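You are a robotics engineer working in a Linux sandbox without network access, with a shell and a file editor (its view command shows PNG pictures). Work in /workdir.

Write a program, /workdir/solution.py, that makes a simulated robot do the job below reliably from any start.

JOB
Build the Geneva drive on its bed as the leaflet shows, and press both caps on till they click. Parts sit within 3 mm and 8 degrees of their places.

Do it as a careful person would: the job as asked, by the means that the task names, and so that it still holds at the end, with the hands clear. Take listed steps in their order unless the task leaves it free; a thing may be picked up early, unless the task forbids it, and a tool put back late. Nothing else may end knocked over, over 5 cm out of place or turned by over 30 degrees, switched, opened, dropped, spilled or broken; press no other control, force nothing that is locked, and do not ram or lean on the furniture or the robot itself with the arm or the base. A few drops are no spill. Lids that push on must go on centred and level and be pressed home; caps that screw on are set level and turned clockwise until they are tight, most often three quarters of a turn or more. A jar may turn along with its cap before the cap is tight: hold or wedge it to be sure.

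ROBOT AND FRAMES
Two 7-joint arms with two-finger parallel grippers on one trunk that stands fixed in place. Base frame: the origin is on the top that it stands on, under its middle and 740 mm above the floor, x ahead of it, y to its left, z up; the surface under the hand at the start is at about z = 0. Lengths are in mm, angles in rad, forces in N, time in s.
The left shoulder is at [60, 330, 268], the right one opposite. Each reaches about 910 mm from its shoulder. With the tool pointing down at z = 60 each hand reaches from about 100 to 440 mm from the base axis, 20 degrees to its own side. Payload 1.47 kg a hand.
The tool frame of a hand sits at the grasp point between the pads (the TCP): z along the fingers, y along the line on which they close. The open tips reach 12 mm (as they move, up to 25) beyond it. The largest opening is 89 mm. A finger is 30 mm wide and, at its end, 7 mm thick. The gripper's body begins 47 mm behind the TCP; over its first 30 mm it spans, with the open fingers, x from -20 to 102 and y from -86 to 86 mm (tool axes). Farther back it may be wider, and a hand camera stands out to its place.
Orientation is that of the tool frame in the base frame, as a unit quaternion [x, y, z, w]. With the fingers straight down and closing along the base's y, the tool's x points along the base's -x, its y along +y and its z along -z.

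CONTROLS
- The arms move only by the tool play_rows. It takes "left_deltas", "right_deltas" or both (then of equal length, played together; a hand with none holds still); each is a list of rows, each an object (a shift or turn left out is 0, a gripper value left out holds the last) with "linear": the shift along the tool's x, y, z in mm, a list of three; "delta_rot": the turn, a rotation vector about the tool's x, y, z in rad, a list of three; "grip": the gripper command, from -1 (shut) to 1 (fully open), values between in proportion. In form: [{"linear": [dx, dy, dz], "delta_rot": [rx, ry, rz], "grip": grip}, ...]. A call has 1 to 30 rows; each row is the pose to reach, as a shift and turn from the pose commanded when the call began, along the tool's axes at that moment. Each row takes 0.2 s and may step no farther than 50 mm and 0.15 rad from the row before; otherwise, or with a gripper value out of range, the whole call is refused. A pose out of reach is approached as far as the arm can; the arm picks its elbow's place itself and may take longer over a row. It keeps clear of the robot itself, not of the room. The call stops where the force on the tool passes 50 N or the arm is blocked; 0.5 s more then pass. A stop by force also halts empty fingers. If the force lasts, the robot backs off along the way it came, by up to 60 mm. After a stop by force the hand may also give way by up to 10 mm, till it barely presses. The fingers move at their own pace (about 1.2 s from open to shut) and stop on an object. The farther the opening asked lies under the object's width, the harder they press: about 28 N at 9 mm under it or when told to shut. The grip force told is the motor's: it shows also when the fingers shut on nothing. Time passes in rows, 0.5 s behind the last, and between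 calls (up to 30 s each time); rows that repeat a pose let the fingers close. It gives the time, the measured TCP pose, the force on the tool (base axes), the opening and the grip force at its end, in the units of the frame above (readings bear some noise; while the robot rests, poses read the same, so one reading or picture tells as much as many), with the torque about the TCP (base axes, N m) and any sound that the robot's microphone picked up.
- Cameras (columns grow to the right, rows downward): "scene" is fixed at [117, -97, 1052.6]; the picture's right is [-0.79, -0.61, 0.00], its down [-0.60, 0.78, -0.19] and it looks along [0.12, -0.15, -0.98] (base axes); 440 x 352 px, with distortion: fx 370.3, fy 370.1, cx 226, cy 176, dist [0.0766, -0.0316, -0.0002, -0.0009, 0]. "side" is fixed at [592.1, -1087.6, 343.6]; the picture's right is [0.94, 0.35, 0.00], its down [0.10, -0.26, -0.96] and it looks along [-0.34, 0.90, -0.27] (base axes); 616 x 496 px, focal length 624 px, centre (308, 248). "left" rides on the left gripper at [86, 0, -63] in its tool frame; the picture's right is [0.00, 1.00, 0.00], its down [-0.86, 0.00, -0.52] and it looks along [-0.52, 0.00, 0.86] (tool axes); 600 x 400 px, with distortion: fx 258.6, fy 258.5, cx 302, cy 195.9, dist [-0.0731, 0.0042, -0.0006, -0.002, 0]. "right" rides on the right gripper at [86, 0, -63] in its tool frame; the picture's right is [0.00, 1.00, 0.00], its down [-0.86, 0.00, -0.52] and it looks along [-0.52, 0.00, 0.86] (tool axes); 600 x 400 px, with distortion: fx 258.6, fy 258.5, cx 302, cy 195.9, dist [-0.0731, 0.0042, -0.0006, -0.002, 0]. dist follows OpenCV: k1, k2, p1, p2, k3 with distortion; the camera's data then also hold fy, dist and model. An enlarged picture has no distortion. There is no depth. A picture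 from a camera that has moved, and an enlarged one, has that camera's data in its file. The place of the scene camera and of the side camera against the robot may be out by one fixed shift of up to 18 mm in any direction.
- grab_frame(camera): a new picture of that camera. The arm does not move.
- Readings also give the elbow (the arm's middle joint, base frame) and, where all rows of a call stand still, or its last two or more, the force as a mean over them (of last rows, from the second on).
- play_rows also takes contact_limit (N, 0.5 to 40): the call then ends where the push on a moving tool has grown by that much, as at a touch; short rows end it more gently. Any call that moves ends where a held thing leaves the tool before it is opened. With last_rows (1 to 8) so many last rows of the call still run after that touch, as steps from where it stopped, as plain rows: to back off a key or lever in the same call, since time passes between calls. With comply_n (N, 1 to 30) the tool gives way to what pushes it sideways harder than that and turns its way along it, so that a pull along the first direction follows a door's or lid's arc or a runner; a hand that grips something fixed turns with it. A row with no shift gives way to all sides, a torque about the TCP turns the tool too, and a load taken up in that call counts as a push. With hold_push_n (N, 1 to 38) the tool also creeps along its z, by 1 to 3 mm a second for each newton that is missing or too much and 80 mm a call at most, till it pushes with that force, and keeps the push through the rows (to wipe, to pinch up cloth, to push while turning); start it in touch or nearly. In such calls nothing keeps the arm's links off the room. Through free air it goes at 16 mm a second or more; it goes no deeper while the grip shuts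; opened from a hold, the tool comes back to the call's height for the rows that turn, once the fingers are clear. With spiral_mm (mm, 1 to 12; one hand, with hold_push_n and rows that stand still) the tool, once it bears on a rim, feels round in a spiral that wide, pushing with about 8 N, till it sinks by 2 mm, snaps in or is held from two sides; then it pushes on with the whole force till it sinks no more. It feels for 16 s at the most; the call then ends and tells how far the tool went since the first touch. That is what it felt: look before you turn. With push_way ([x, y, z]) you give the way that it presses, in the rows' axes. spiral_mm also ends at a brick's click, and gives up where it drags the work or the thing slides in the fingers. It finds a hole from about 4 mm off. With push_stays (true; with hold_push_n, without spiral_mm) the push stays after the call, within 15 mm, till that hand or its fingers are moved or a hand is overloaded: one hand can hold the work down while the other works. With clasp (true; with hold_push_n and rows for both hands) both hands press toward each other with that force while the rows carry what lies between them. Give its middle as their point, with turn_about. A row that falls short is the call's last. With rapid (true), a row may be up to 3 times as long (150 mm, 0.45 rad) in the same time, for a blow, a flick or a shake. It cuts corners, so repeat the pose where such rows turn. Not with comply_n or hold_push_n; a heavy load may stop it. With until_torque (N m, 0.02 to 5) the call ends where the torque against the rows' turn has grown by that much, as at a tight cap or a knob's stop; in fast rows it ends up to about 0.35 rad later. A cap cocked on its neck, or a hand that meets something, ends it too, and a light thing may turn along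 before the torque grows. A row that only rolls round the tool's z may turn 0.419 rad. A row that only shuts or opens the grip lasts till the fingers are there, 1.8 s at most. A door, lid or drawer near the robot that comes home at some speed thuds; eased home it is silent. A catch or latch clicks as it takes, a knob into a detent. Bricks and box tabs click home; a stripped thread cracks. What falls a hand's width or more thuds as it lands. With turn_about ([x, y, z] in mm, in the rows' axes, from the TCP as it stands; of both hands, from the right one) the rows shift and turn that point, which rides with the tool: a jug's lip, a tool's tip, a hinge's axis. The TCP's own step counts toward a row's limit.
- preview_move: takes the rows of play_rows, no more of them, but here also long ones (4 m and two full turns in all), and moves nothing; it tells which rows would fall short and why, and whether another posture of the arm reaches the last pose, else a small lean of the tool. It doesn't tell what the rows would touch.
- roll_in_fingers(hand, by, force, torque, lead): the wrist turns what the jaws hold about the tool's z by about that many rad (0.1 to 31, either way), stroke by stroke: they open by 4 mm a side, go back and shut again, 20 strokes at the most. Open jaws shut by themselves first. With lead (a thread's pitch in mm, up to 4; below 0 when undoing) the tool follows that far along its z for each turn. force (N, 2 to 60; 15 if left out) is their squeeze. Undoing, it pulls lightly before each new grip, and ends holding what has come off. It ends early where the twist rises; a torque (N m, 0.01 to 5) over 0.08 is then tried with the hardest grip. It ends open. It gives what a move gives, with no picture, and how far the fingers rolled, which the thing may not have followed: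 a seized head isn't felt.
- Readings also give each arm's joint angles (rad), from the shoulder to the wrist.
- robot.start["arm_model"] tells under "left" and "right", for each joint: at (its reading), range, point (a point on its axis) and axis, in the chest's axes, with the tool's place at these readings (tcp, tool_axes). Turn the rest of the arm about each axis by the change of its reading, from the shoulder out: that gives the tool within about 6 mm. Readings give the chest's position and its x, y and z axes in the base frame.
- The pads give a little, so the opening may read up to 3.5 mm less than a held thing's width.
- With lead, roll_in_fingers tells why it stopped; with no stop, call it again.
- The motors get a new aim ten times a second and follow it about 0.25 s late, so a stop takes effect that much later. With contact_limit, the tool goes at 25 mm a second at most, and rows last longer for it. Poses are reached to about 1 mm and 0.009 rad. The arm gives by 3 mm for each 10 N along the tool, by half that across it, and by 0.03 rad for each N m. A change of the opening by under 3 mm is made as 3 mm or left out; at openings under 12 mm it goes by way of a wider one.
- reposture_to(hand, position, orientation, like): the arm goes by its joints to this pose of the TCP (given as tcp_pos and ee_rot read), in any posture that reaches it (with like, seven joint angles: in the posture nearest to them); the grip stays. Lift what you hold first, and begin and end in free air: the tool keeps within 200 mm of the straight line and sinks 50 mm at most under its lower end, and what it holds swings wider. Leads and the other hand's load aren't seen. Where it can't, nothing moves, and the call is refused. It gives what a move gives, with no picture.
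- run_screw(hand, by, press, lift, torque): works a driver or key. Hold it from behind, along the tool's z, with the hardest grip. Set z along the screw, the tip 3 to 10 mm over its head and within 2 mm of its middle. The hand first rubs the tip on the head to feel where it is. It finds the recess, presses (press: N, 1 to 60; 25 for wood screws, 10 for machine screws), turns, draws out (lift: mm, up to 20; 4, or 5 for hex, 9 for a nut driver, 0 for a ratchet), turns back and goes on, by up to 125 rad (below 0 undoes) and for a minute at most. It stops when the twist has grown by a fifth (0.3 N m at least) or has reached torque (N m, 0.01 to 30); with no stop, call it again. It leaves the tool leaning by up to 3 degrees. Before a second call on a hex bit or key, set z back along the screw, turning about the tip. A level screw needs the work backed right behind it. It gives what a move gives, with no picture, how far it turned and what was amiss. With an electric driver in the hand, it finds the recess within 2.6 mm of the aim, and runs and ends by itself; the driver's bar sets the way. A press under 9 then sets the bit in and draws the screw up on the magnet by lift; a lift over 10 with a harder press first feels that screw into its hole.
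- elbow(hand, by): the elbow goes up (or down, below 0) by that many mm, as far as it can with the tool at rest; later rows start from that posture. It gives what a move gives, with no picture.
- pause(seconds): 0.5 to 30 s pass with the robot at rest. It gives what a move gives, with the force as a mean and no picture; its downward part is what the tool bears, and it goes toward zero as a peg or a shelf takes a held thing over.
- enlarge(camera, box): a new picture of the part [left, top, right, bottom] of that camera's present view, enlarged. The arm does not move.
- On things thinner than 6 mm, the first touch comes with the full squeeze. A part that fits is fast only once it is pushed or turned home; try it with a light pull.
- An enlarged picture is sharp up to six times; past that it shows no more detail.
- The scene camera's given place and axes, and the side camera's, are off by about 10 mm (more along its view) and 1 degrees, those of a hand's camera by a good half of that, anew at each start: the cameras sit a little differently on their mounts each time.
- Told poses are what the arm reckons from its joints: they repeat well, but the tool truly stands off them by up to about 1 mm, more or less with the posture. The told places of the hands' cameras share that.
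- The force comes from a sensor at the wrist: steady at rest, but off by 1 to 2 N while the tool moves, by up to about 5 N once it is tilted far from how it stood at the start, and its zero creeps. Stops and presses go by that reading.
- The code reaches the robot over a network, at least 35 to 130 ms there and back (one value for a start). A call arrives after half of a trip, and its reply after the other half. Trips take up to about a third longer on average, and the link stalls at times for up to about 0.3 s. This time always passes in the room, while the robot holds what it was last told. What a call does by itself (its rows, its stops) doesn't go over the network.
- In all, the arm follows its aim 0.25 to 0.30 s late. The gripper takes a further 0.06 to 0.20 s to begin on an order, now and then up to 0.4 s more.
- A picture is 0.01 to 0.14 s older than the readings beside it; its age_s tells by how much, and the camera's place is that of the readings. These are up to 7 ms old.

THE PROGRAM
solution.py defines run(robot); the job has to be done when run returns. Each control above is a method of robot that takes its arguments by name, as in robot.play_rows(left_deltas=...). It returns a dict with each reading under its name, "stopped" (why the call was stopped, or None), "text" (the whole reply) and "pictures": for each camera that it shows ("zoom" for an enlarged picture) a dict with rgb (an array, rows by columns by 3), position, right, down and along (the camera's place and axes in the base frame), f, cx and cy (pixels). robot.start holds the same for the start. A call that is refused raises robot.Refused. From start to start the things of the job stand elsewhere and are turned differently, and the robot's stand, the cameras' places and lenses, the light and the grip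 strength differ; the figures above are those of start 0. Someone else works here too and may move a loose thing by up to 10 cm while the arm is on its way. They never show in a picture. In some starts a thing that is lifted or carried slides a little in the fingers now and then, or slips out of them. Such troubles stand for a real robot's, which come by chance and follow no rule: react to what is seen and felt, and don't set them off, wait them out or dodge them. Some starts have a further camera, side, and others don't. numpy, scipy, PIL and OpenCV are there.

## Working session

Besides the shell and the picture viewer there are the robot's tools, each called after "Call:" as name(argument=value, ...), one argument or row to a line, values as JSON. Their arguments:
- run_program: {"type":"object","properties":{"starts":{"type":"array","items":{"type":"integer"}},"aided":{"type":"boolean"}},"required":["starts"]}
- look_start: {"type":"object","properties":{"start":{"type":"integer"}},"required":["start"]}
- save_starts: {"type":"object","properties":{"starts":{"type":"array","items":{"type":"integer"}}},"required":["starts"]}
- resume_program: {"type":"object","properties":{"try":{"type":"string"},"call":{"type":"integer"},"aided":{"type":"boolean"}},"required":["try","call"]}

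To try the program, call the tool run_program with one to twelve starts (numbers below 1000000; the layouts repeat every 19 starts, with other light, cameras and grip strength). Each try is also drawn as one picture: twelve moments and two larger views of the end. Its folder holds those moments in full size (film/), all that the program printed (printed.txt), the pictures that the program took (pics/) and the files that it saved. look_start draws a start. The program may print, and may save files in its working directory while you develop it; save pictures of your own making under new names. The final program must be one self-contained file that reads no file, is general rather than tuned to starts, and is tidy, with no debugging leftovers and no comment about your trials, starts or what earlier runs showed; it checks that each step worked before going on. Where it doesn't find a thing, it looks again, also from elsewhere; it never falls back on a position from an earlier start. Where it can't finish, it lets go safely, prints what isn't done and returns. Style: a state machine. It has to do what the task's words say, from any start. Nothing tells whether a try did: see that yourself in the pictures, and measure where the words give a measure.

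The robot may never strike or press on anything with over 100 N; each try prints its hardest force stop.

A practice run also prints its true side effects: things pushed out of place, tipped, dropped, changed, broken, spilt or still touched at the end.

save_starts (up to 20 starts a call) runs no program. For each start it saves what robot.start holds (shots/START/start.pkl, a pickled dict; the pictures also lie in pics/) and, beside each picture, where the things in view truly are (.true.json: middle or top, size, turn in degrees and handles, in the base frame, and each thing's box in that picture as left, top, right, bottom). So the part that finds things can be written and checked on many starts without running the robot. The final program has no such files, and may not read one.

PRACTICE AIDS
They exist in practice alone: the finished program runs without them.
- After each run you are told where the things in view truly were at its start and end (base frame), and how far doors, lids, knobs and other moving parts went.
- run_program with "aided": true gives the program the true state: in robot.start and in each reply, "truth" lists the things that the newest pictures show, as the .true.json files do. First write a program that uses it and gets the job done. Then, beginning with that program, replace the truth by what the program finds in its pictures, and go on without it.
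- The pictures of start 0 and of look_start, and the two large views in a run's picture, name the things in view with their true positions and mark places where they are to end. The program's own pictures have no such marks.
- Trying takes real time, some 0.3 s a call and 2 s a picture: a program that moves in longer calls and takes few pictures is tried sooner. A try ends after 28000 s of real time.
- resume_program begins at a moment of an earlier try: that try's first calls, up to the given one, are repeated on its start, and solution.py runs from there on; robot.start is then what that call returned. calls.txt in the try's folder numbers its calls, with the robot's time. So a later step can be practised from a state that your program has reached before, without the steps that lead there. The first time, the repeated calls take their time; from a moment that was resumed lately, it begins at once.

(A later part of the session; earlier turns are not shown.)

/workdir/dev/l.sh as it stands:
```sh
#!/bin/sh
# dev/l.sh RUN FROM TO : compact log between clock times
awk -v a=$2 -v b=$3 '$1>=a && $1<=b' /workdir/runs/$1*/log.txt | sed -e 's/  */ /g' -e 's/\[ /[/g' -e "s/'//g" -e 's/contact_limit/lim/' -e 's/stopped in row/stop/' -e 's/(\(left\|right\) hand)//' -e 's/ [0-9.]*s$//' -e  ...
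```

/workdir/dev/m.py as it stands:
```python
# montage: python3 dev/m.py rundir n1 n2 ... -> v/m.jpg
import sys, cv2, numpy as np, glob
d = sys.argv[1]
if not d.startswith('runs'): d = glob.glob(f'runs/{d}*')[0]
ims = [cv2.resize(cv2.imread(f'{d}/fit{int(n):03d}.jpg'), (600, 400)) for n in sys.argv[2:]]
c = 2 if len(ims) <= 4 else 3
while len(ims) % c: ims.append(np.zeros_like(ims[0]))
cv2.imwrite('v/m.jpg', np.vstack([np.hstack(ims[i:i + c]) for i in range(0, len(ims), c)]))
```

```bash
cd /workdir; dev/l.sh 036_start147 636 715 230
```

```text
 637.5 #521 play r 1 [-1.9 0.2 11.4] p [352.9 -413.4 131.8] F [-0.2 0.6 0.4] o 19.6 rel [-0.1 0. 41.2] [-0. -0.2 0.3]
 639.1 #523 play r 2 [-1.7 0.2 23.6] {lim: 5} p [352.4 -413.4 108.4] F [0.1 0.5 0.2] o 19.6 rel [-0.5 0.4 17.8] [-0.1 -0. -0.3]
 639.1 #524 fit146 cap 0.86 moved [0.1 -0. -0.4] [0.1 -0.1 -1.4] err [-0.3 -1. 0.6] 0.0 tilt 1
 639.1 #525 fit147 bed 0.63 moved [0.5 -0.6 0. ] [0. -0. 0.] err [-0.7 -0.6 1.5] 0.4 tilt 0
 639.1 #525 INSERT cap 
 640.7 #526 play r 2 [0.8 -0.2 5. ] {lim: 5} p [353.8 -413.8 102.7] F [0. 0.8 0.5] o 19.6 rel [0.1 -0.6 11.7] [0.2 -0.1 0.3]
 642.8 #527 play r 7 [-0.5 0.1 6.6] {comply_n: 1, lim: 15} p [353.7 -414.2 98. ] F [-0.6 1.3 3. ] o 19.6 rel [0.3 -0.2 7. ] [0.2 0. 0.3]
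 644.0 #528 play r 3 [0.6 -0.1 -8.5] p [353.7 -414.1 105.6] F [-0.2 0.5 0.2] o 19.6 rel [0.2 -0.3 14.6] [0.2 -0.1 0.3]
 644.0 #529 fit148 cap 0.87 moved [0.1 0.1 -0.1] [0.3 0.5 2.4] err [0.1 -0.5 0.7] 0.0 tilt 0
 644.0 #530 fit149 bed 0.66 moved [0.1 -0.1 0. ] [0. 0. -0.] err [-0.6 -0.7 1.5] 0.4 tilt 0
 645.4 #531 play r 1 [-0.5 0.3 2. ] {lim: 5} p [353.9 -414.1 102.7] F [0. 0.6 0.5] o 19.6 rel [0.4 -0.4 11.6] [0.1 0.2 -0.2]
 647.4 #532 play r 7 [-0.5 0. 6.6] {comply_n: 1, lim: 15} p [353.8 -414.2 98.1] F [-2.3 1.6 5.3] o 19.6 rel [0.3 -0.2 7. ] [0.1 0.3 -0.2]
 648.7 #533 play r 3 [0.7 -0.1 -8.5] p [353. -413.7 105.2] F [-0.1 0.6 0.2] o 19.6 rel [-0.6 -0. 14.1] [0.1 0.2 -0.2]
 648.7 #534 fit150 cap 0.87 moved [0. -0.1 0.3] [0.1 0. -0.6] err [0.4 -0.5 0.5] 0.0 tilt 0
 648.7 #535 fit151 bed 0.62 moved [0.1 -0. 0. ] [0. 0. -0.] err [-0.5 -0.7 1.5] 0.3 tilt 0
 650.2 #536 play r 2 [2.3 -0. 2.1] {lim: 5} p [355.6 -416.1 103. ] F [0.1 0.5 0.3] o 19.6 rel [3. -0. 12.2] [-0. 0.2 -0.1]
 652.3 #537 play r 7 [-0.6 0. 6.9] {comply_n: 1, lim: 15} p [356.3 -416.1 100.7] F [-2.5 0.7 10.9] o 19.6 rel [3.6 -0.5 9.9] [-0.1 -0.1 -0.1]
 653.3 #538 play r 2 [0.5 -0. -5.6] p [354.8 -415.4 101.6] F [0. 0.7 0.3] o 19.6 rel [2. 0. 10.8] [-0.1 0. -0.1]
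 653.3 #539 fit152 cap 0.87 moved [-0. -0. 0.2] [0.4 0.6 0.9] err [0.2 -1.2 1.2] 0.0 tilt 0
 653.3 #540 fit153 bed 0.66 moved [0. 0.1 0. ] [0. 0. 0.] err [-0.5 -0.6 1.5] 0.3 tilt 0
 654.9 #541 play r 2 [-4.1 -0.1 -1.8] {lim: 5} p [351.8 -412.6 103.4] F [0. 0.4 0.1] o 19.6 rel [-1.9 0.1 12.9] [0.1 -0. 0.5]
 657.1 #542 play r 8 [-0.7 0.1 7. ] {comply_n: 1, lim: 15} p [352.7 -413.2 96.7] F [1.3 -0.5 1.1] o 19.6 rel [-0.8 -0. 6.2] [-0.1 -0.1 0.3]
 657.1 #543 fit154 cap 0.88 moved [-0.1 -0.1 -0. ] [0.1 -0.2 -0.5] err [0.3 -1.2 1.3] 0.0 tilt 1
 657.1 #543 RELEASE cap 
 658.6 #544 play r 2 [0. 0. -0.] p [352.3 -412.5 96.6] F [0.1 0.2 0.5] o 31.2 rel [-1.6 -0.2 6. ] [0.1 -0.2 -0.2]
 659.9 #545 play r 3 [3.4 -0.4 -35.3] p [351.4 -412.5 131.7] F [-0.2 0.5 0.3] o 31.2 
 659.9 #545 PRESS cap 
 661.5 #546 play r 2 [0. 0. -0.] p [351.4 -412.5 131.8] F [0.1 0.4 0.3] o 0.0 
 662.4 #547 play r 1 [4.7 -0.1 0. ] p [355.8 -415.8 132.6] F [-0.1 0.6 0.2] o 0.0 
 663.6 #548 play r 3 [-0.7 0.6 14.3] {lim: 5} p [354.6 -415.3 117.7] F [0. 0.7 0.4] o 0.0 
 665.8 #549 play r 6 [0.4 0.2 11.4] {lim: 3} p [354.8 -416.3 107.5] F [-0.1 0.7 0.8] o 0.0 stop 6 : LIMIT; the commanded pose now lies on the rows line, as far along as the tool got 
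 668.0 #550 play r 8 [-0. 0. 0.] {hold_push_n: 10} p [355.3 -416.5 107.2] F [-3.3 2. 9.8] o 0.0 
 670.3 #551 play r 8 [0. 0. 0.] {hold_push_n: 20} p [355.2 -416.3 105.7] F [-8.3 3.1 19.4] o 0.0 {heard: snap} 
 671.5 #552 play r 3 [-0.2 0.1 -35. ] p [353.9 -416. 133.3] F [0.2 0.5 0.6] o 0.0 
 671.5 #552 CHOOSE cap 
 671.5 #552 APPROACH cap right pick [432.1 0.8 0. ] place [259.7 -7.9]
 674.2 #554 play r 6 [109.9 -61.4 -2.6] p [476.7 -448.3 135.8] F [0.1 0.6 0.3] o 88.8 
 674.2 #555 fit155 cap 0.73 moved [1.7 -1.6 -0. ] [0. 0. 0.5] err [-0.6 -0.4 -0.5] 0.0 tilt 0
 674.2 #555 GRASP cap 
 675.8 #556 play r 1 [1. 0.8 -0.1] p [476.7 -449.3 135.7] F [0.1 0.5 0.4] o 31.2 
 680.9 #558 play r 8 [0.1 -0. 108. ] {lim: 5} p [477.5 -449.7 27. ] F [0. 0.5 0.3] o 31.2 
 680.9 #559 fit156 cap 0.88 moved [-0.2 -0.4 0. ] [-0. 0. 2.1] err [-0.8 -0.8 -0.5] 0.0 tilt 0
 681.9 #560 play r 1 [-0.3 0.2 -0.7] p [477.6 -449.9 28.7] F [0. 0.5 0.2] o 31.2 
 683.6 #561 play r 2 [0. 0. 0.] p [477.2 -448.9 28.6] F [0. 0.6 0.3] o 19.6 
 685.0 #562 play r 3 [0. 0. -23.] p [477.3 -449.2 51.7] F [-0.1 0.4 0.4] o 19.6 
 685.0 #562 CARRY cap 
 687.1 #563 play r 7 [0. 0. -85.1] p [477.4 -449.5 137. ] F [0. 0.3 0.5] o 19.6 
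 689.2 #565 play r 7 [-178.1 -49.1 -10. ] p [317.8 -356. 146.4] F [0.1 0.4 0.4] o 19.6 
 689.2 #566 fit157 cap 0.88 moved [0. -0.5 0.3] [0. 0.2 2.3] err [0.1 -0.6 0.6] 0.0 tilt 0
 689.2 #567 fit158 bed 0.74 moved [-0.1 0.6 0. ] [-0. -0. -0.] err [-0.5 -0.1 1.5] 0.3 tilt 0
 689.2 #567 ALIGN cap 
 690.6 #568 play r 1 [-0.2 -1.3 9.9] p [318.5 -354.7 137.1] F [0.3 0.6 0.5] o 19.6 rel [0.4 -0.1 42.4] [-0.1 0.1 -0. ]
 692.4 #570 play r 2 [-0.6 0.1 24.9] {lim: 5} p [317.6 -354.7 112.2] F [0. 0.4 0.5] o 19.6 rel [-0.5 0.2 17.5] [-0.1 0.1 -0. ]
 692.4 #571 fit159 cap 0.87 moved [0.2 -0. -0.4] [0.3 -0.1 -0.4] err [0.1 -0.3 0. ] 0.0 tilt 0
 692.4 #572 fit160 bed 0.75 moved [0.3 -0.1 0. ] [-0. -0. 0.] err [-0.3 -0.2 1.5] 0.4 tilt 0
 692.4 #572 INSERT cap 
 694.0 #573 play r 2 [0.5 -0.2 4.5] {lim: 5} p [318.2 -354.7 107.3] F [0.2 0.4 0.3] o 19.6 rel [0. -0.1 12.1] [0.2 0.1 -0.3]
 697.3 #574 play r 13 [-0.1 -0. 12.5] {comply_n: 1, lim: 15} p [318.1 -354.9 96.9] F [0.5 1.4 5.3] o 19.6 rel [0. 0.1 1.7] [0.2 -0.1 0. ]
 698.7 #575 play r 3 [-0. -0. 2.1] {comply_n: 1, lim: 5} p [318.1 -354.7 96.9] F [0.2 0.6 2.1] o 19.6 stop 3 : LIMIT; the commanded pose now lies on the rows line, as far along as the tool got rel [0. -0.1 1.7] [0. -0.1 0.1]
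 698.7 #576 fit161 cap 0.82 moved [-0. -0.2 0.7] [0.6 5.7 -0.9] err [-0.3 -0.6 0.4] 0.0 tilt 6
 698.7 #576 RELEASE cap 
 700.2 #577 play r 2 [0. 0. 0.] p [318.1 -354.7 96.9] F [0.1 0.5 0.8] o 31.2 rel [-0.6 0.3 2.5] [0.6 5.6 -0.8]
 701.5 #578 play r 3 [0.4 0.2 -39.3] p [317.7 -354.6 135.9] F [0.2 0.4 0.5] o 31.2 
 701.5 #578 PRESS cap 
 703.1 #579 play r 2 [-0. 0. 0.] p [317.8 -354.6 135.8] F [0.1 0.5 0.5] o 0.0 
 703.9 #580 play r 1 [1. 0.5 7.4] p [319.3 -355.9 129.1] F [0.2 0.6 0.4] o 0.0 
 705.2 #581 play r 3 [-0.8 -0.3 14.7] {lim: 5} p [318.3 -354.8 114.1] F [0.3 0.5 0.7] o 0.0 
 706.9 #582 play r 6 [0.5 0.5 11.7] {lim: 3} p [318.8 -355.4 107.3] F [0.2 0.7 1.2] o 0.0 stop 6 : LIMIT; the commanded pose now lies on the rows line, as far along as the tool got 
 709.1 #583 play r 8 [0. 0. 0.] {hold_push_n: 10} p [319.1 -355.5 107.1] F [-4. 0.9 9.5] o 0.0 
 711.4 #584 play r 8 [0. 0. 0.] {hold_push_n: 20} p [319.1 -355.5 106.9] F [-8.6 2. 19.4] o 0.0 
 713.6 #585 play r 8 [0. 0. 0.] {hold_push_n: 30} p [319.3 -355.5 105.8] F [-13.1 2.5 28.7] o 0.0 {heard: snap} 
 714.8 #586 play r 3 [-0. -0.1 -35. ] p [318. -355.3 129.7] F [0.2 0.6 0.4] o 0.0 
 714.8 #586 CHOOSE cap 
 714.8 #586 INSPECT 
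```

```bash
cd /workdir; grep -E "#(474|475|480|485|490|527|532|537|550|551|574) " runs/036_start147/log.txt | grep play | sed 's/  */ /g' | sed 's/.*} p/p/' | cut -c1-110; cat src/30_arm.py src/32_move.py
```

```text
p [ 355.2 -415.3 104.5] F [0. 0.6 0.2] T [-8. -1. 0.] o 20.0 rel [ 0.7 0.1 12.9] [-0.2 0.1 0.3]
p [ 354.3 -414.6 98.1] F [-2.4 1.5 8.3] T [-4. 11. 1.] o 20.0 rel [-0.4 0.2 6.5] [-0.2 0.1 0.3]
p [ 354.7 -415.2 98.7] F [-4.5 2.2 10.5] T [ 0. 21. 1.] o 20.0 rel [-0.1 0.1 7.1] [ 0.6 0.1 -0.2]
p [ 354.7 -415.5 98.8] F [-3.7 3.5 9.2] T [ 4. 18. 1.] o 20.0 rel [0.5 0.6 7.3] [-0.1 0.6 0.1]
p [ 354.1 -414. 98.2] F [-2.5 -1. 7.4] T [-17. 9. -1.] o 20.0 rel [-0.7 -0.6 7. ] [ 0.1 -0.1 -0.2]
p [ 353.7 -414.2 98. ] F [-0.6 1.3 3. ] T [-5. 5. -1.] o 19.6 rel [ 0.3 -0.2 7. ] [0.2 0. 0.3]
p [ 353.8 -414.2 98.1] F [-2.3 1.6 5.3] T [-5. 10. 0.] o 19.6 rel [ 0.3 -0.2 7. ] [ 0.1 0.3 -0.2]
p [ 356.3 -416.1 100.7] F [-2.5 0.7 10.9] T [-7. 15. 0.] o 19.6 rel [ 3.6 -0.5 9.9] [-0.1 -0.1 -0.1]
p [ 355.3 -416.5 107.2] F [-3.3 2. 9.8] T [ 2. 10. 1.] o 0.0 
p [ 355.2 -416.3 105.7] F [-8.3 3.1 19.4] T [ 3. 31. 3.] o 0.0 {'heard': 'snap'} 
p [ 318.1 -354.9 96.9] F [0.5 1.4 5.3] T [-5. -4. 1.] o 19.6 rel [0. 0.1 1.7] [ 0.2 -0.1 0. ]


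# ------------------------------------------------------------------ the robot's body

WIDEST = 89.0
STOWED = np.array([-1.57, 0.16, 0, 0.95, 0, np.pi - 1.11, 0])   # the hand high up at the arm's own side
MAST = np.array([(0, 0, 25, 55), (0, 0, 70, 45), (45, 0, 100, 35), (0, 0, 100, 35), (-50, 0, 105, 35)]
                + [(-0.2 * (z - 100), 0, z, 25) for z in range(130, 900, 30)], float)


def tip_reach(opening):
    """How far the fingertips stand beyond the tool's centre; they swing back as the jaws open."""
    return (55 ** 2 - (opening / 2 - 9) ** 2) ** 0.5 - 29.8


def blocks(boxes):
    return Shape(*(Prism(rectangle(x1 - x0, y1 - y0, (x0 + x1) / 2, (y0 + y1) / 2), z0, z1) for x0, x1, y0, y1, z0, z1 in boxes))


@cache
def fingers_shape(opening):
    """The two fingers with their links, in the tool's frame."""
    tip, half = tip_reach(opening), opening / 2
    links = ((15, half, half + 7, tip - 42, tip), (10, half + 5, half + 14, tip - 50, tip - 8),
             (14, half + 2, half + 24, tip - 60, tip - 35), (12, half, max(half + 42, 60), -70, tip - 52))
    return blocks((-width, width, *sorted((side * inner, side * outer)), z0, z1)
                  for side in (-1, 1) for width, inner, outer, z0, z1 in links)


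@cache
def hand_shape(opening):
    """The whole gripper with its camera."""
    body = blocks([(-20, 20, -60, 60, -77, -47), (-38, 38, -62, 62, -175, -77), (-62, -30, -20, 20, -120, -70),
                   (68, 106, -16, 16, -100, -47), (30, 72, -8, 8, -125, -70)])
    return Shape(*body.prisms, *fingers_shape(opening).prisms)


def gap_to_boxes(shape, pose, balls):
    """The least distance between a shape's bounding boxes and some balls (x, y, z, radius)."""
    balls = balls[norm(balls[:, :3] - apply(pose, shape.middle), axis=1) < shape.radius + balls[:, 3] + 30]
    points = (balls[:, None, :3] - pose[:3, 3]) @ pose[:3, :3]
    beyond = np.abs(points - shape.boxes[0]) - shape.boxes[1]
    distance = norm(np.maximum(beyond, 0), axis=2) + np.minimum(beyond.max(2), 0)
    return (distance - balls[:, 3:]).min(initial=30.0)


def gap_between(first, second):
    return (cdist(first[:, :3], second[:, :3]) - first[:, 3:] - second[:, 3]).min(initial=1e3)


class Linkage:
    """One arm's joints."""

    def __init__(self, model, chest):
        self.at = np.array(model["at"])
        self.low, self.high = np.array(model["range"]).T
        self.points, self.axes = np.array(model["point"]) + chest, unit(np.array(model["axis"]))
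        self.tool = frame(np.array(model["tcp"]) + chest, Rotation.from_matrix(np.array(model["tool_axes"]).T).as_matrix())
        self.shoulder = self.points[0]
        self.sense = np.sign(self.forward(np.zeros(7))[2].sum(1))
        self.column = np.array([(*self.shoulder[:2], z, 63 if z < 30 else 55) for z in range(0, 280, 30)])

    def forward(self, joints):
        pose, points, axes = np.eye(4), np.empty((7, 3)), np.empty((7, 3))
        for k, (point, axis) in enumerate(zip(self.points, self.axes)):
            points[k], axes[k] = pose[:3, :3] @ point + pose[:3, 3], pose[:3, :3] @ axis
            turn = spin(axis * (joints[k] - self.at[k]))
            pose = pose @ frame(point - turn @ point, turn)
        return pose @ self.tool, points, axes

    def solve(self, pose, joints, upright=False):
        """Joints near the given ones that reach the pose, with the elbow on top if upright; else None."""
        joints = np.array(joints, float)
        for _ in range(25):
            tool, points, axes = self.forward(joints)
            error = np.r_[(pose[:3, 3] - tool[:3, 3]) / 300, cv2.Rodrigues(pose[:3, :3] @ tool[:3, :3].T)[0][:, 0]]
            jacobian = np.r_[np.cross(axes, tool[:3, 3] - points).T / 300, axes.T]
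            if upright:
                error, jacobian = np.r_[error, -joints[2]], np.r_[jacobian, np.eye(7)[2:3]]
            if np.abs(error).max() < 1e-3:
                return joints if ((joints > self.low + 0.06) & (joints < self.high - 0.06)).all() else None
            step = jacobian.T @ np.linalg.solve(jacobian @ jacobian.T + 1e-4 * np.eye(len(error)), error)
            joints += step * min(1.0, 0.5 / np.abs(step).max())
        return None

    def polar(self, pose):
        """A tool pose as bearing and distance from the shoulder, height, yaw against the bearing, and lean."""
        east, north, _ = pose[:3, 3] - self.shoulder
        bearing = np.arctan2(north, east)
        yaw = np.arctan2(pose[0, 1], -pose[1, 1])
        return np.r_[bearing, np.hypot(east, north), pose[2, 3], wrap(yaw - bearing), rotvec(pointing_down(yaw).T @ pose[:3, :3])]

    def from_polar(self, polar):
        bearing, distance, z, yaw = polar[:4]
        position = self.shoulder + distance * np.array([np.cos(bearing), np.sin(bearing), 0])
        return frame((*position[:2], z), pointing_down(yaw + bearing) @ spin(polar[4:]))

    def posture(self, pose):
        """The joints for a pose with the elbow on top and the wrist not turned over, or None."""
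        east, north, _ = apply(pose, (0, 0, -270)) - self.shoulder
        bearing, distance = np.arctan2(north, east), min(np.hypot(east, north), 690)
        seed = np.array([bearing, (distance - 400) / 260, 0, 1.9 - (distance - 450) / 270, 0, 1.0, -self.polar(pose)[3]])
        joints = self.solve(pose, seed * self.sense, upright=True)
        return joints if joints is not None and abs(joints[4]) < 1.9 and joints[5] * self.sense[5] > 0.1 else None

    def balls(self, joints):
        """Balls that cover the links from the shoulder to the wrist."""
        tool, points, axes = self.forward(joints)
        shoulder, elbow, wrist = points[1], points[3], points[5]
        _, housing, upper, hinge, fore, across, _ = axes * self.sense[0]    # the arms are mirror images
        bow = -across
        runs = [(shoulder + 70 * housing, shoulder + 110 * upper + 70 * housing, 52),
                (shoulder + 130 * upper + 35 * housing, shoulder + 190 * upper, 52), (shoulder + 190 * upper, elbow, 52),
                (elbow - 55 * hinge, wrist - 260 * fore - 30 * hinge, 48), (wrist - 260 * fore, wrist - 170 * fore, 48),
                (wrist - 170 * fore + 40 * bow, wrist - 60 * fore + 85 * bow, 38), (wrist + 70 * bow, wrist, 46),
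                (wrist, apply(tool, (0, 0, -265)), 46), (apply(tool, (0, 0, -275)), apply(tool, (0, 0, -165)), 44)]
        return np.vstack([np.c_[np.linspace(a, b, 4), np.full(4, radius)] for a, b, radius in runs])


def straight(start, end, step=45.0):
    """Poses along a straight line, each within a row's reach of the one before."""
    shift, turn = end[:3, 3] - start[:3, 3], rotvec(end @ inv(start))
    count = int(max(norm(shift) / step, norm(turn) / 0.14)) + 1
    return [nudged(start, np.r_[shift, turn] * k / count, start[:3, 3]) for k in range(1, count + 1)]


class Arm:
    """One arm with its gripper and camera."""

    def __init__(self, robot, side):
        self.robot, self.side = robot, side
        self.linkage = Linkage(robot.start["arm_model"][side], np.array(robot.start["chest position"]))
        self.camera = Camera(robot, side)
        self.mount = inv(self.tool_pose(robot.start)) @ self.camera.whole.pose
        self.calibrated = self.stowed = self.clicked = False
        self.barred = []    # poses that it has failed to get to
        self.rest = self.linkage.forward(STOWED)[0]
        self.read(robot.start)

    def tool_pose(self, reply):
        return frame(reply[self.side + "_tcp_pos"], Rotation.from_quat(reply[self.side + "_ee_rot"]).as_matrix())

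    def read(self, reply):
        self.pose, self.reply = self.tool_pose(reply), reply
        self.joints = np.array(reply[self.side + "_joint angles"])
        self.opening = reply[self.side + "_opening"]
        self.clicked |= "snap" in str(reply.get("heard"))
        self.camera.whole.pose = self.pose @ self.mount @ self.camera.fix

    @property
    def fingertips(self):
        """The height of the fingers' lowest corner."""
        return fingers_shape(round(self.opening)).lowest(self.pose)

    def balls(self, joints):
        return np.vstack([self.linkage.column, self.linkage.balls(joints)])

    def polar(self):
        """Where the tool is, with its yaw counted the way the wrist is wound."""
        polar = self.linkage.polar(self.pose)
        wound = -self.linkage.sense[6] * self.joints[6]
        polar[3] = wound + wrap(polar[3] - wound)
        return polar

    def swing(self, *stations):
        """Poses from here through the polar stations."""
        poses, stations = [], [self.polar(), *stations]
        for a, b in zip(stations, stations[1:]):
            way = b - a
            length = norm([way[0] * max(a[1], b[1]), way[1], way[2]])
            count = int(max(length / 45, norm([way[0] + way[3], norm(way[4:])]) / 0.135, abs(way[3]) / 0.2)) + 1
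            poses += [self.linkage.from_polar(a + way * k / count) for k in range(1, count + 1)]
        return poses

    def rows(self, poses, **grip):
        rows, turn = [], np.zeros(3)
        for step in inv(self.pose) @ poses:
            short = rotvec(step)
            turn = min(short, short - TAU * unit(short), key=lambda other: norm(other - turn))
            rows.append({"linear": step[:3, 3].tolist(), "delta_rot": turn.tolist(), **grip})
        return {self.side + "_deltas": rows}

    def can(self, poses):
        """Asks the robot whether it would get through the poses."""
        sample = poses[::-(len(poses) // 30 + 1)][::-1]
        return "fall short" not in self.robot.preview_move(**self.rows(sample))["text"]

    def play(self, poses, opening=None, **options):
        """Runs through the poses; tells whether it got to the last without being stopped."""
        grip = {} if opening is None else {"grip": float(np.clip(2 * opening / WIDEST - 1, -1, 1))}
        for k in range(0, len(poses), 20):
            batch = poses[k:k + 20]
            way = norm(batch[-1][:3, 3] - self.pose[:3, 3])
            self.read(self.robot.play_rows(**self.rows(batch, **grip), **options))
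            miss = inv(self.pose) @ batch[-1]
            if self.reply["stopped"] or norm(miss[:3, 3]) > 4 + 0.02 * way or norm(rotvec(miss)) > 0.05:
                return False
        return True

    def move(self, pose, step=45.0, **options):
        return self.play(straight(self.pose, pose, step), **options)

    def lift(self, by, **options):
        return self.move(shifted(self.pose, (0, 0, by)), **options)

    def grip(self, opening):
        self.play([self.pose] * 2, opening)

    def wait(self, seconds):
        self.read(self.robot.pause(seconds=seconds))

    def holds(self, width):
        return -4.5 < self.opening - width < 2.5

    def repose(self, pose, joints):
        self.read(self.robot.reposture_to(hand=self.side, position=pose[:3, 3].tolist(), like=list(map(float, joints)),
                                          orientation=Rotation.from_matrix(pose[:3, :3]).as_quat().tolist()))

    def straighten(self):
        """Brings the elbow and the shoulder back to their usual posture, with the tool at rest."""
        usual, forward = self.linkage.posture(self.pose), self.linkage.forward
        if usual is None or forward(usual)[1][3, 2] > forward(self.joints)[1][3, 2] + 10:
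            self.read(self.robot.elbow(hand=self.side, by=200))
        if usual is not None and abs(self.joints[2]) > 0.3:
            if norm((forward((self.joints + usual) / 2)[0] - forward(self.joints)[0])[:3, 3]) < 9:
                with suppress(self.robot.Refused):
                    self.repose(self.pose, usual)

    def follow(self, poses, opening=None):
        """Runs a long way in stretches, since the posture drifts as it goes; tells whether it got there."""
        for stretch in np.array_split(np.array(poses), -(-len(poses) // 12)):
            if not self.play(stretch, opening):
                return False
            self.straighten()
        return True

    @property
    def contorted(self):
        """Whether the shoulder or the wrist has turned over, so that the links aren't where they are planned to be."""
        return abs(self.joints[2]) > 1.5 or abs(self.joints[4]) > 2.1 or self.joints[5] * self.linkage.sense[5] < -0.15
```

```bash
cd /workdir; python3 dev/m.py 036_start147 126 127 154 151
```

```text
(no output)
```

View /workdir/v/m.jpg

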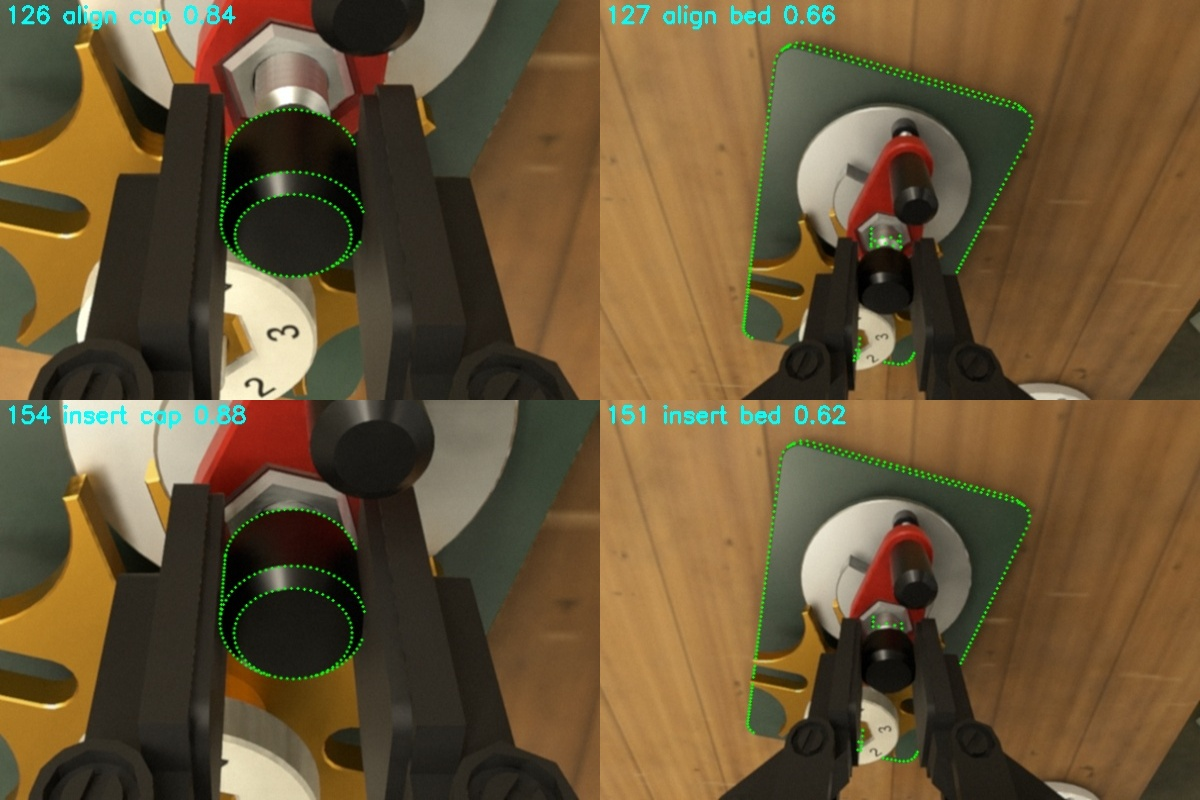

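```bash
cd /workdir; cat dev/st.py; python3 dev/st.py 033 034 035 036
```

```text
import sys,glob,re,numpy as np,collections
np.set_printoptions(precision=1,suppress=True,linewidth=200)
tries=collections.defaultdict(list); tilts=[]; slides=[]
for f in sorted(sum((glob.glob(f'runs/{p}_*/log.txt') for p in sys.argv[1:]),[])):
    state=kind=''; n=0
    for l in open(f):
        m=re.match(r'\s*([\d.]+) #\d+ ([A-Z_]+) ?([a-z ]*)',l)
        if m and m[2] not in('END','GUARD'):
            if state=='INSERT': tries[kind].append(n)
            state,kind,n=m[2],m[3].strip(),0; continue
        if state=='INSERT' and re.search(r"'contact_limit': (8|15)}",l): n+=1
        m=re.search(r'fit(\d+) ([a-z ]+) ([\d.]+) moved \[(.*?)\] \[(.*?)\] err \[(.*?)\] \S+ tilt (\d+)',l)
        if m and m[2]==kind and state in('CARRY','ALIGN','INSERT'):
            mv=np.array(m[4].split(),float)
            if int(m[7])>2: tilts.append(f"{f[5:-8]}:{m[1]} {state[:3]} {kind[:5]} {m[3]} t{m[7]}")
            if np.linalg.norm(mv)>1.8: slides.append(f"{f[5:-8]}:{m[1]} {state[:3]} {kind[:5]} {mv} t{m[7]}")
for k,v in tries.items(): print(k,dict(sorted(collections.Counter(v).items())))
print('; '.join(tilts).replace('_start',':')); print(); print(len(slides),'; '.join(slides[-30:]).replace('_start',':'))
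short collar {1: 48, 2: 4, 6: 1}
tall collar {0: 1, 1: 42, 2: 4, 3: 2, 4: 1}
crank wheel {1: 42, 2: 5}
roller {1: 43, 4: 4}
star wheel {1: 47}
handle {1: 46, 2: 1}
dial {1: 45, 2: 1, 4: 1}
pointer {1: 35, 2: 8, 3: 1, 4: 2, 5: 1, 6: 2, 8: 1}
cap {1: 90, 2: 1, 4: 1, 8: 1}
033:113:99 INS cap 0.85 t4; 033:115:80 CAR dial 0.76 t3; 033:116:103 INS cap 0.71 t7; 033:118:114 INS cap 0.87 t5; 033:120:97 INS cap 0.86 t6; 034:114:89 CAR handl 0.75 t8; 034:123:105 CAR point 0.80 t3; 034:123:117 INS cap 0.93 t5; 034:125:63 CAR handl 0.84 t5; 034:125:85 CAR point 0.48 t5; 034:125:87 ALI point 0.56 t5; 034:128:108 INS cap 0.85 t5; 034:131:19 INS short 0.90 t5; 034:131:108 INS cap 0.87 t5; 035:133:90 INS point 0.68 t4; 035:135:88 INS dial 0.75 t6; 035:135:117 INS cap 0.83 t6; 035:139:101 INS cap 0.86 t5; 035:142:106 INS cap 0.89 t5; 035:143:23 INS short 0.57 t19; 035:143:24 CAR short 0.56 t15; 035:143:26 ALI short 0.54 t15; 035:143:28 INS short 0.55 t36; 035:143:29 CAR short 0.51 t34; 035:143:31 ALI short 0.50 t32; 035:143:33 INS short 0.53 t34; 035:143:114 INS point 0.69 t3; 035:143:116 INS point 0.68 t3; 036:144:19 INS short 0.92 t9; 036:145:70 CAR handl 0.82 t5; 036:145:113 INS cap 0.87 t9; 036:147:20 INS short 0.84 t3; 036:147:103 INS point 0.75 t4; 036:147:105 INS point 0.74 t4; 036:147:107 INS point 0.75 t4; 036:147:109 INS point 0.71 t5; 036:147:111 INS point 0.71 t5; 036:147:113 INS point 0.72 t6; 036:147:115 INS point 0.71 t3; 036:147:116 CAR point 0.52 t19; 036:147:118 ALI point 0.70 t18; 036:147:161 INS cap 0.82 t6; 036:147:171 CAR point 0.61 t8; 036:147:173 ALI point 0.66 t4; 036:148:83 CAR handl 0.86 t4; 036:149:19 INS short 0.91 t11; 036:149:127 INS cap 0.88 t5; 036:154:64 ALI rolle 0.85 t3; 036:154:124 INS cap 0.82 t8; 036:154:131 INS cap 0.87 t6; 036:155:23 INS short 0.91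 t4; 036:155:114 INS cap 0.83 t3

34 033:114:92 CAR point [ 0.1  0.4 -2.5] t2; 033:114:94 ALI point [ 0.5  0.6 -3.4] t2; 033:114:96 INS point [-1.1  0.1 -5.7] t0; 033:115:34 CAR crank [-0.6 -0.2 -3.7] t1; 033:118:65 CAR star  [ 0.3  0.1 -4.8] t1; 033:123:101 CAR cap [ 0.1 -0.2  2. ] t0; 034:103:97 CAR point [ 0.9  0.1 -3. ] t2; 034:114:89 CAR handl [-0.5 -1.4 -2.9] t8; 034:121:34 CAR crank [ 0.6 -0.  -4.9] t0; 034:123:105 CAR point [ 0.7  0.7 -3.6] t3; 034:125:87 ALI point [ 0.1  1.7 -5.3] t5; 034:125:89 INS point [ 0.2 -1.  -1.8] t1; 034:126:107 CAR point [-0.4 -0.   1.9] t1; 034:128:66 CAR star  [ 0.6 -1.1 -5.6] t0; 035:132:56 CAR star  [ 1.2 -0.7  1.4] t0; 035:133:86 CAR point [-1.6 -1.6 -3.1] t0; 035:137:61 CAR star  [ 0.2  0.1 -6.3] t0; 035:141:69 ALI star  [-0.4  0.2 -3. ] t1; 035:143:23 INS short [-0.6  0.9  3.9] t19; 035:143:33 INS short [ 0.1 -0.2 -2.2] t34; 036:147:61 ALI star  [ 0.1  0.3 -4.5] t0; 036:147:101 INS point [-0.8  1.4 -1.4] t2; 036:147:115 INS point [-1.7  6.  -2.6] t3; 036:147:116 CAR point [-0.4 -3.3 -0.4] t19; 036:147:118 ALI point [-0.6  2.9 -2.3] t18; 036:147:124 CAR cap [-0.5 -0.1  3.4] t0; 036:147:171 CAR point [-0.5  1.8 -1.8] t8; 036:148:15 CAR short [ 0.7 -0.  -3.4] t0; 036:148:105 CAR point [-0.5  0.8 -3. ] t2; 036:149:115 CAR point [0.5 0.8 2.1] t0
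```

```bash
cd /workdir; dev/l.sh 036_start147 464 560 200 | grep -v " bed 0" | cut -c1-170
```

```text
 464.8 #366 play r 5 [-0. 0. -32.] p [220.5 44.2 100.3] F [-0.2 0. 0.2] o 12.0 
 464.8 #366 CARRY pointer 
 467.1 #368 play r 7 [-126.9 17.4 0.1] p [290.1 -63.5 100.2] F [-0.3 0.3 -0.1] o 12.0 
 469.0 #369 play r 6 [-73. 65. 0.3] p [314. -157.4 99.6] F [0.2 0.6 -0.2] o 12.0 
 470.8 #370 play r 6 [0. 0. -67.8] p [313.9 -158.1 167.7] F [-0.3 0.4 -0.1] o 12.0 
 474.0 #372 play r 12 [-66. 122.7 -8.9] p [284.7 -293.8 176.3] F [0. 0.5 0.1] o 12.0 
 474.0 #373 fit97 pointer 0.70 moved [-0.4 -0.1 0.5] [1.1 0.1 0.6] err [-0.6 -0.4 0.2] -0.1 tilt 1
 474.0 #374 ALIGN pointer 
 475.4 #375 play r 1 [0.5 -1.1 9.7] p [286.8 -293.9 167.3] F [-0.4 0.2 0.1] o 12.0 rel [0.2 -0.9 94.1] [0.4 0. 0. ]
 479.0 #377 play r 5 [-1.5 0. 71.1] {lim: 5} p [285.1 -294.5 96. ] F [-0.3 0.2 0.2] o 12.0 rel [0.4 1.1 22.8] [-0.1 -0. -0.5]
 479.0 #378 fit99 pointer 0.75 moved [-0.1 0.4 -0.5] [0.5 0.1 -0.1] err [-0.6 0.5 -0.3] -0.2 tilt 1
 479.0 #379 INSERT pointer 
 480.6 #380 play r 2 [-0. -0.9 4.4] {lim: 5} p [286.3 -293.6 91.9] F [-0.1 0.3 0.1] o 12.0 rel [-0. -0.7 18.3] [-0.2 -0.2 0.5]
 483.1 #381 play r 15 [-0.4 -0.2 14.3] {comply_n: 1, lim: 8} p [286.3 -293.7 86.7] F [-0.6 0.2 0.8] o 12.0 stop 10 : LIMIT; the commanded pose now lies on the rows line, 
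 484.2 #382 play r 2 [0.2 0.1 -7.9] p [286.4 -293.7 94.7] F [-0.1 0.1 0.4] o 12.0 rel [0.1 -0.8 21.1] [-0.2 -0.2 0.5]
 484.2 #383 fit101 pointer 0.75 moved [-0.8 1.4 -1.4] [1.9 1.1 -0.2] err [-1.7 1.6 -1.8] -0.4 tilt 2
 485.6 #385 play r 1 [0.5 0.6 2.5] {lim: 5} p [286. -295.2 92. ] F [-0.1 0.2 0.2] o 12.0 rel [0.4 0.6 17.7] [0. 0.1 -0. ]
 487.7 #386 play r 14 [-0.9 -0.2 13.7] {comply_n: 1, lim: 8} p [287. -294.6 88.8] F [-0.3 0.2 1.1] o 12.0 stop 8 : LIMIT; the commanded pose now lies on the rows line, as
 488.8 #387 play r 2 [0.4 0.1 -6.4] p [287.3 -294.5 95.4] F [-0.2 0.3 0.4] o 12.0 rel [0.5 -0.9 21.1] [0. 0.1 -0.2]
 488.8 #388 fit103 pointer 0.75 moved [-0.6 0.3 -0.6] [-0. 0.2 -0. ] err [-2.1 2. -2.2] 0.0 tilt 4
 490.4 #390 play r 2 [1.5 1.1 2.7] {lim: 5} p [286.9 -296.5 92.5] F [-0.2 0.1 0. ] o 12.0 rel [1.5 0.2 17.7] [0.3 0.1 -0.2]
 492.6 #391 play r 14 [-0.8 -0.1 13.7] {comply_n: 1, lim: 8} p [287.6 -296.1 89.1] F [-0.4 0.3 0.8] o 12.0 stop 8 : LIMIT; the commanded pose now lies on the rows line, a
 493.6 #392 play r 2 [0.4 0.1 -6.7] p [287.8 -296.2 95.3] F [-0.1 0.1 0.1] o 12.0 rel [1.7 -0.8 20.5] [0.3 0.1 -0.2]
 493.6 #393 fit105 pointer 0.74 moved [-0. 0.5 -0.4] [0.4 0.1 0. ] err [-2.4 2. -2.7] 0.1 tilt 4
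 495.2 #395 play r 2 [-3.8 0.4 2. ] {lim: 5} p [285.2 -293.2 93.7] F [0. 0.3 0. ] o 12.0 rel [-2.4 -0. 18.6] [0.3 -0.1 -0.2]
 497.8 #396 play r 15 [-1. -0.1 14.6] {comply_n: 1, lim: 8} p [284.9 -292.1 86.7] F [-0.8 0.8 0.6] o 12.0 stop 10 : LIMIT; the commanded pose now lies on the rows line, a
 499.1 #397 play r 3 [0.6 0.1 -9.3] p [285.2 -292.2 96.6] F [0. 0.4 0. ] o 12.0 rel [-3.3 -0.6 21.5] [0.4 -0.2 -0.2]
 499.1 #398 fit107 pointer 0.75 moved [-0.1 0.3 -0.2] [0.4 0.4 0.1] err [-2. 2.1 -2.5] 0.1 tilt 4
 500.7 #400 play r 2 [2.8 2.3 3.7] {lim: 5} p [284.5 -296.6 92.9] F [-0.1 0.3 0.1] o 12.0 rel [0.4 2.3 17.8] [0.1 -0.1 -0.1]
 503.0 #401 play r 14 [-1.1 -0.1 13.7] {comply_n: 1, lim: 8} p [285.5 -296.3 88.9] F [-0.4 0.2 1. ] o 12.0 stop 9 : LIMIT; the commanded pose now lies on the rows line, a
 504.0 #402 play r 2 [0.6 0.1 -7.2] p [285.2 -296.2 95.8] F [-0.1 0.3 0.3] o 12.0 rel [0.3 1.4 20.7] [0.2 -0.1 0.1]
 504.0 #403 fit109 pointer 0.71 moved [0.2 -0.1 -0.2] [0.1 0.2 -0.2] err [-1.6 2.7 -3.3] 0.1 tilt 5
 505.9 #405 play r 2 [-0.7 -3.4 2.4] {lim: 5} p [288.1 -293.8 93.4] F [-0.3 1. 0. ] o 12.0 rel [0.1 -2.2 18.1] [-0.3 0. -0.3]
 508.2 #406 play r 15 [-1.3 -0.2 14.1] {comply_n: 1, lim: 8} p [288.5 -293.7 88.7] F [-0.4 0.4 1.1] o 12.0 stop 9 : LIMIT; the commanded pose now lies on the rows line, a
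 509.3 #407 play r 2 [0.7 0.1 -7.5] p [288.4 -293.8 96.4] F [-0.2 0.2 0.2] o 12.0 rel [0.3 -2.6 21.1] [-0.2 -0.2 -0.4]
 509.3 #408 fit111 pointer 0.71 moved [-0.6 0.4 -0.4] [0.8 0.6 0.1] err [-1.9 3.1 -2.9] 0.1 tilt 5
 510.9 #410 play r 2 [3.6 2.4 3.4] {lim: 5} p [288.5 -298.6 93.4] F [-0.1 0.4 0.3] o 12.0 rel [4. 0.1 18.1] [0.2 0.4 -0.2]
 513.4 #411 play r 15 [-1.4 -0.2 14. ] {comply_n: 1, lim: 8} p [289.2 -298.3 88.9] F [-0.6 0.3 0.7] o 12.0 stop 9 : LIMIT; the commanded pose now lies on the rows line, a
 514.4 #412 play r 2 [0.7 0.1 -7.4] p [289.4 -298. 96.4] F [-0.3 0.5 -0.1] o 12.0 rel [3.9 -0.9 21.1] [0.2 0.4 -0.2]
 514.4 #413 fit113 pointer 0.72 moved [0. 0.1 0. ] [-0.2 -0.2 0. ] err [-2.9 2.8 -3.8] 0.1 tilt 6
 516.5 #415 play r 4 [-8.6 1.2 2.2] {lim: 5} p [283.7 -291.5 93.7] F [-0.2 0.4 0. ] o 12.0 rel [-4.1 0.7 18.3] [-0.1 0.2 -0.1]
 520.1 #416 play r 15 [-1.4 -0.2 14.3] {comply_n: 1, lim: 8} p [283.7 -290.2 80.2] F [-0.2 0.3 1.6] o 12.0 rel [-5.4 -0.1 4.8] [0. 0.2 -0.2]
 521.2 #417 play r 8 [-0.8 -0.1 7.8] {comply_n: 1, lim: 5} p [283.8 -290.3 80.2] F [0.1 0.4 0.9] o 12.0 stop 3 : LIMIT; the commanded pose now lies on the rows line, as f
 522.4 #418 play r 3 [-0. -0. -0.] {hold_push_n: 4} p [284. -290.4 80.1] F [-0.7 -0.6 3.2] o 12.0 rel [-5.1 -0.1 4.7] [0.1 0.4 0.6]
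 523.6 #419 play r 3 [-0.1 0.1 -0. ] {hold_push_n: 4} p [284.2 -290.7 79.9] F [-0. -1.5 3. ] o 12.3 rel [-5. -0.2 4.5] [0.3 0.4 2. ]
 525.0 #420 play r 3 [-0.4 -0. -0. ] {hold_push_n: 4} p [284.1 -290.4 79.6] F [0.6 -3.7 4. ] o 12.3 rel [-4.4 -0.4 4.2] [-0.4 0. 3.3]
 526.2 #421 play r 3 [0.4 0. 0.1] {hold_push_n: 4} p [284.4 -290.7 79.5] F [0.8 -5.3 3.4] o 12.7 rel [-4.5 -0.6 4.1] [0.1 0.2 4.4]
 527.5 #422 play r 3 [0. 0.1 0. ] {hold_push_n: 4} p [284.2 -290.2 79.2] F [-0.4 -1. 3.2] o 12.0 rel [-4.8 -0.9 3.8] [-0.2 0.1 -0.2]
 528.7 #423 play r 3 [0.3 0. 0. ] {hold_push_n: 4} p [284.6 -290.7 79.1] F [-0. -1.2 4. ] o 12.0 rel [-4.9 -0.6 3.7] [0.3 0.4 -1.9]
 529.9 #424 play r 3 [-0.3 0. -0. ] {hold_push_n: 4} p [284.4 -290.4 78.9] F [1.9 -4.1 4.2] o 12.3 rel [-4.7 -0.6 3.5] [-0.1 0. -3.4]
 531.2 #425 play r 3 [0.2 -0.1 0. ] {hold_push_n: 4} p [285. -290.8 78.7] F [1. -4. 4.8] o 12.3 rel [-4.6 -0.3 3.4] [0. 0.7 -4.8]
 531.2 #426 fit115 pointer 0.71 moved [-1.7 6. -2.6] [14.6 7.1 3.2] err [-4.5 8.4 -5.1] -0.2 tilt 3
 531.2 #426 !! Trouble it stops 6.9 mm short
 531.2 #426 RECOVER pointer 
 533.6 #427 paus r 0 {seconds: 1.5} p [284.7 -290.8 78.3] F [1.2 -4.2 4.9] o 12.3 
 537.4 #428 play r 16 [8.5 1.1 -88.5] p [283.7 -290.1 165.7] F [-0.4 0.4 -0.2] o 12.0 
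 537.4 #428 CARRY pointer 
 538.5 #429 play r 2 [0.1 0. -1.4] p [283.5 -290. 167.4] F [-0.2 0.4 0. ] o 12.0 
 540.2 #431 play r 5 [2.6 0.4 -9.5] p [284.1 -291.8 176.8] F [-0.2 0.4 0.2] o 12.0 
 541.4 #432 elbo r 0 {by: 200} p [284.3 -291.8 176.9] F [-0.1 0.4 0.1] o 12.0 {right hand out of reach, approached as far as the arm can: row 1} 
 541.4 #433 fit116 pointer 0.52 moved [-0.4 -3.3 -0.4] [-2.1 -0. -4.3] err [-3.1 4.6 -7.8] 0.7 tilt 19
 541.4 #434 ALIGN pointer 
 543.0 #435 play r 1 [-5.5 4.2 7. ] p [279.3 -291.2 168.2] F [-0.6 0.4 -0.3] o 12.0 rel [-0.2 -0. 93.6] [0. -0.1 0.4]
 546.6 #437 play r 5 [-24. 1.4 66.4] {lim: 5} p [278.6 -292. 97.6] F [-0.1 0.2 0.3] o 12.0 rel [0.1 1.3 23. ] [-0.1 0.2 -0.3]
 546.6 #438 fit118 pointer 0.70 moved [-0.6 2.9 -2.3] [4.4 0.5 -0.4] err [-4.6 7.2 -10.1] -0.3 tilt 18
 546.6 #439 INSERT pointer 
 548.2 #440 play r 2 [-1.3 -0.9 4. ] {lim: 5} p [280.1 -291. 93.4] F [-0.1 0.3 -0.1] o 12.0 rel [-0.2 -0.8 18. ] [-0. 0. 0.2]
 551.6 #441 play r 14 [-5.7 -0.2 12.8] {comply_n: 1, lim: 8} p [281.3 -291.8 80. ] F [1.2 -0.8 1.2] o 12.0 rel [1.5 -1.5 4.6] [-0.3 -0.3 0.1]
 553.0 #442 play r 8 [-3.1 -0.1 6.9] {comply_n: 1, lim: 5} p [280.9 -292.4 77.6] F [0.7 -0.6 0.1] o 12.0 stop 4 : LIMIT; the commanded pose now lies on the rows line, as 
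 554.3 #443 play r 3 [-0. 0.1 -0. ] {hold_push_n: 4} p [282. -292.4 76. ] F [1.4 -1.7 2.3] o 12.0 rel [3.3 -1.9 0.7] [-0.9 -0.7 1.2]
 554.3 #443 RELEASE pointer 
 555.7 #444 play r 2 [0. 0. 0.] p [281.6 -291.8 75. ] F [0.3 -0.2 0.8] o 23.1 rel [2. -2.1 -0.4] [-0.3 -0.6 1.2]
 557.7 #445 play r 7 [39.1 0.7 -85.1] p [281.3 -292. 169.2] F [0. 0.5 0.2] o 23.1 
 557.7 #445 CHECK pointer 
 559.8 #446 play r 2 [0. 0. -0.] p [281.4 -292. 169.1] F [-0.1 0.5 0.1] o 88.8 
 559.8 #448 fit121 pointer 0.55 moved [2.3 -0.6 -1.1] [0.1 -0.2 -1.5] err [-4.4 6.6 -9.9] -1.2 tilt 34
 559.8 #448 CHOOSE pointer 
 559.8 #448 APPROACH cap right pick [258. 5. 0.] place [306.7 -27.6]
```

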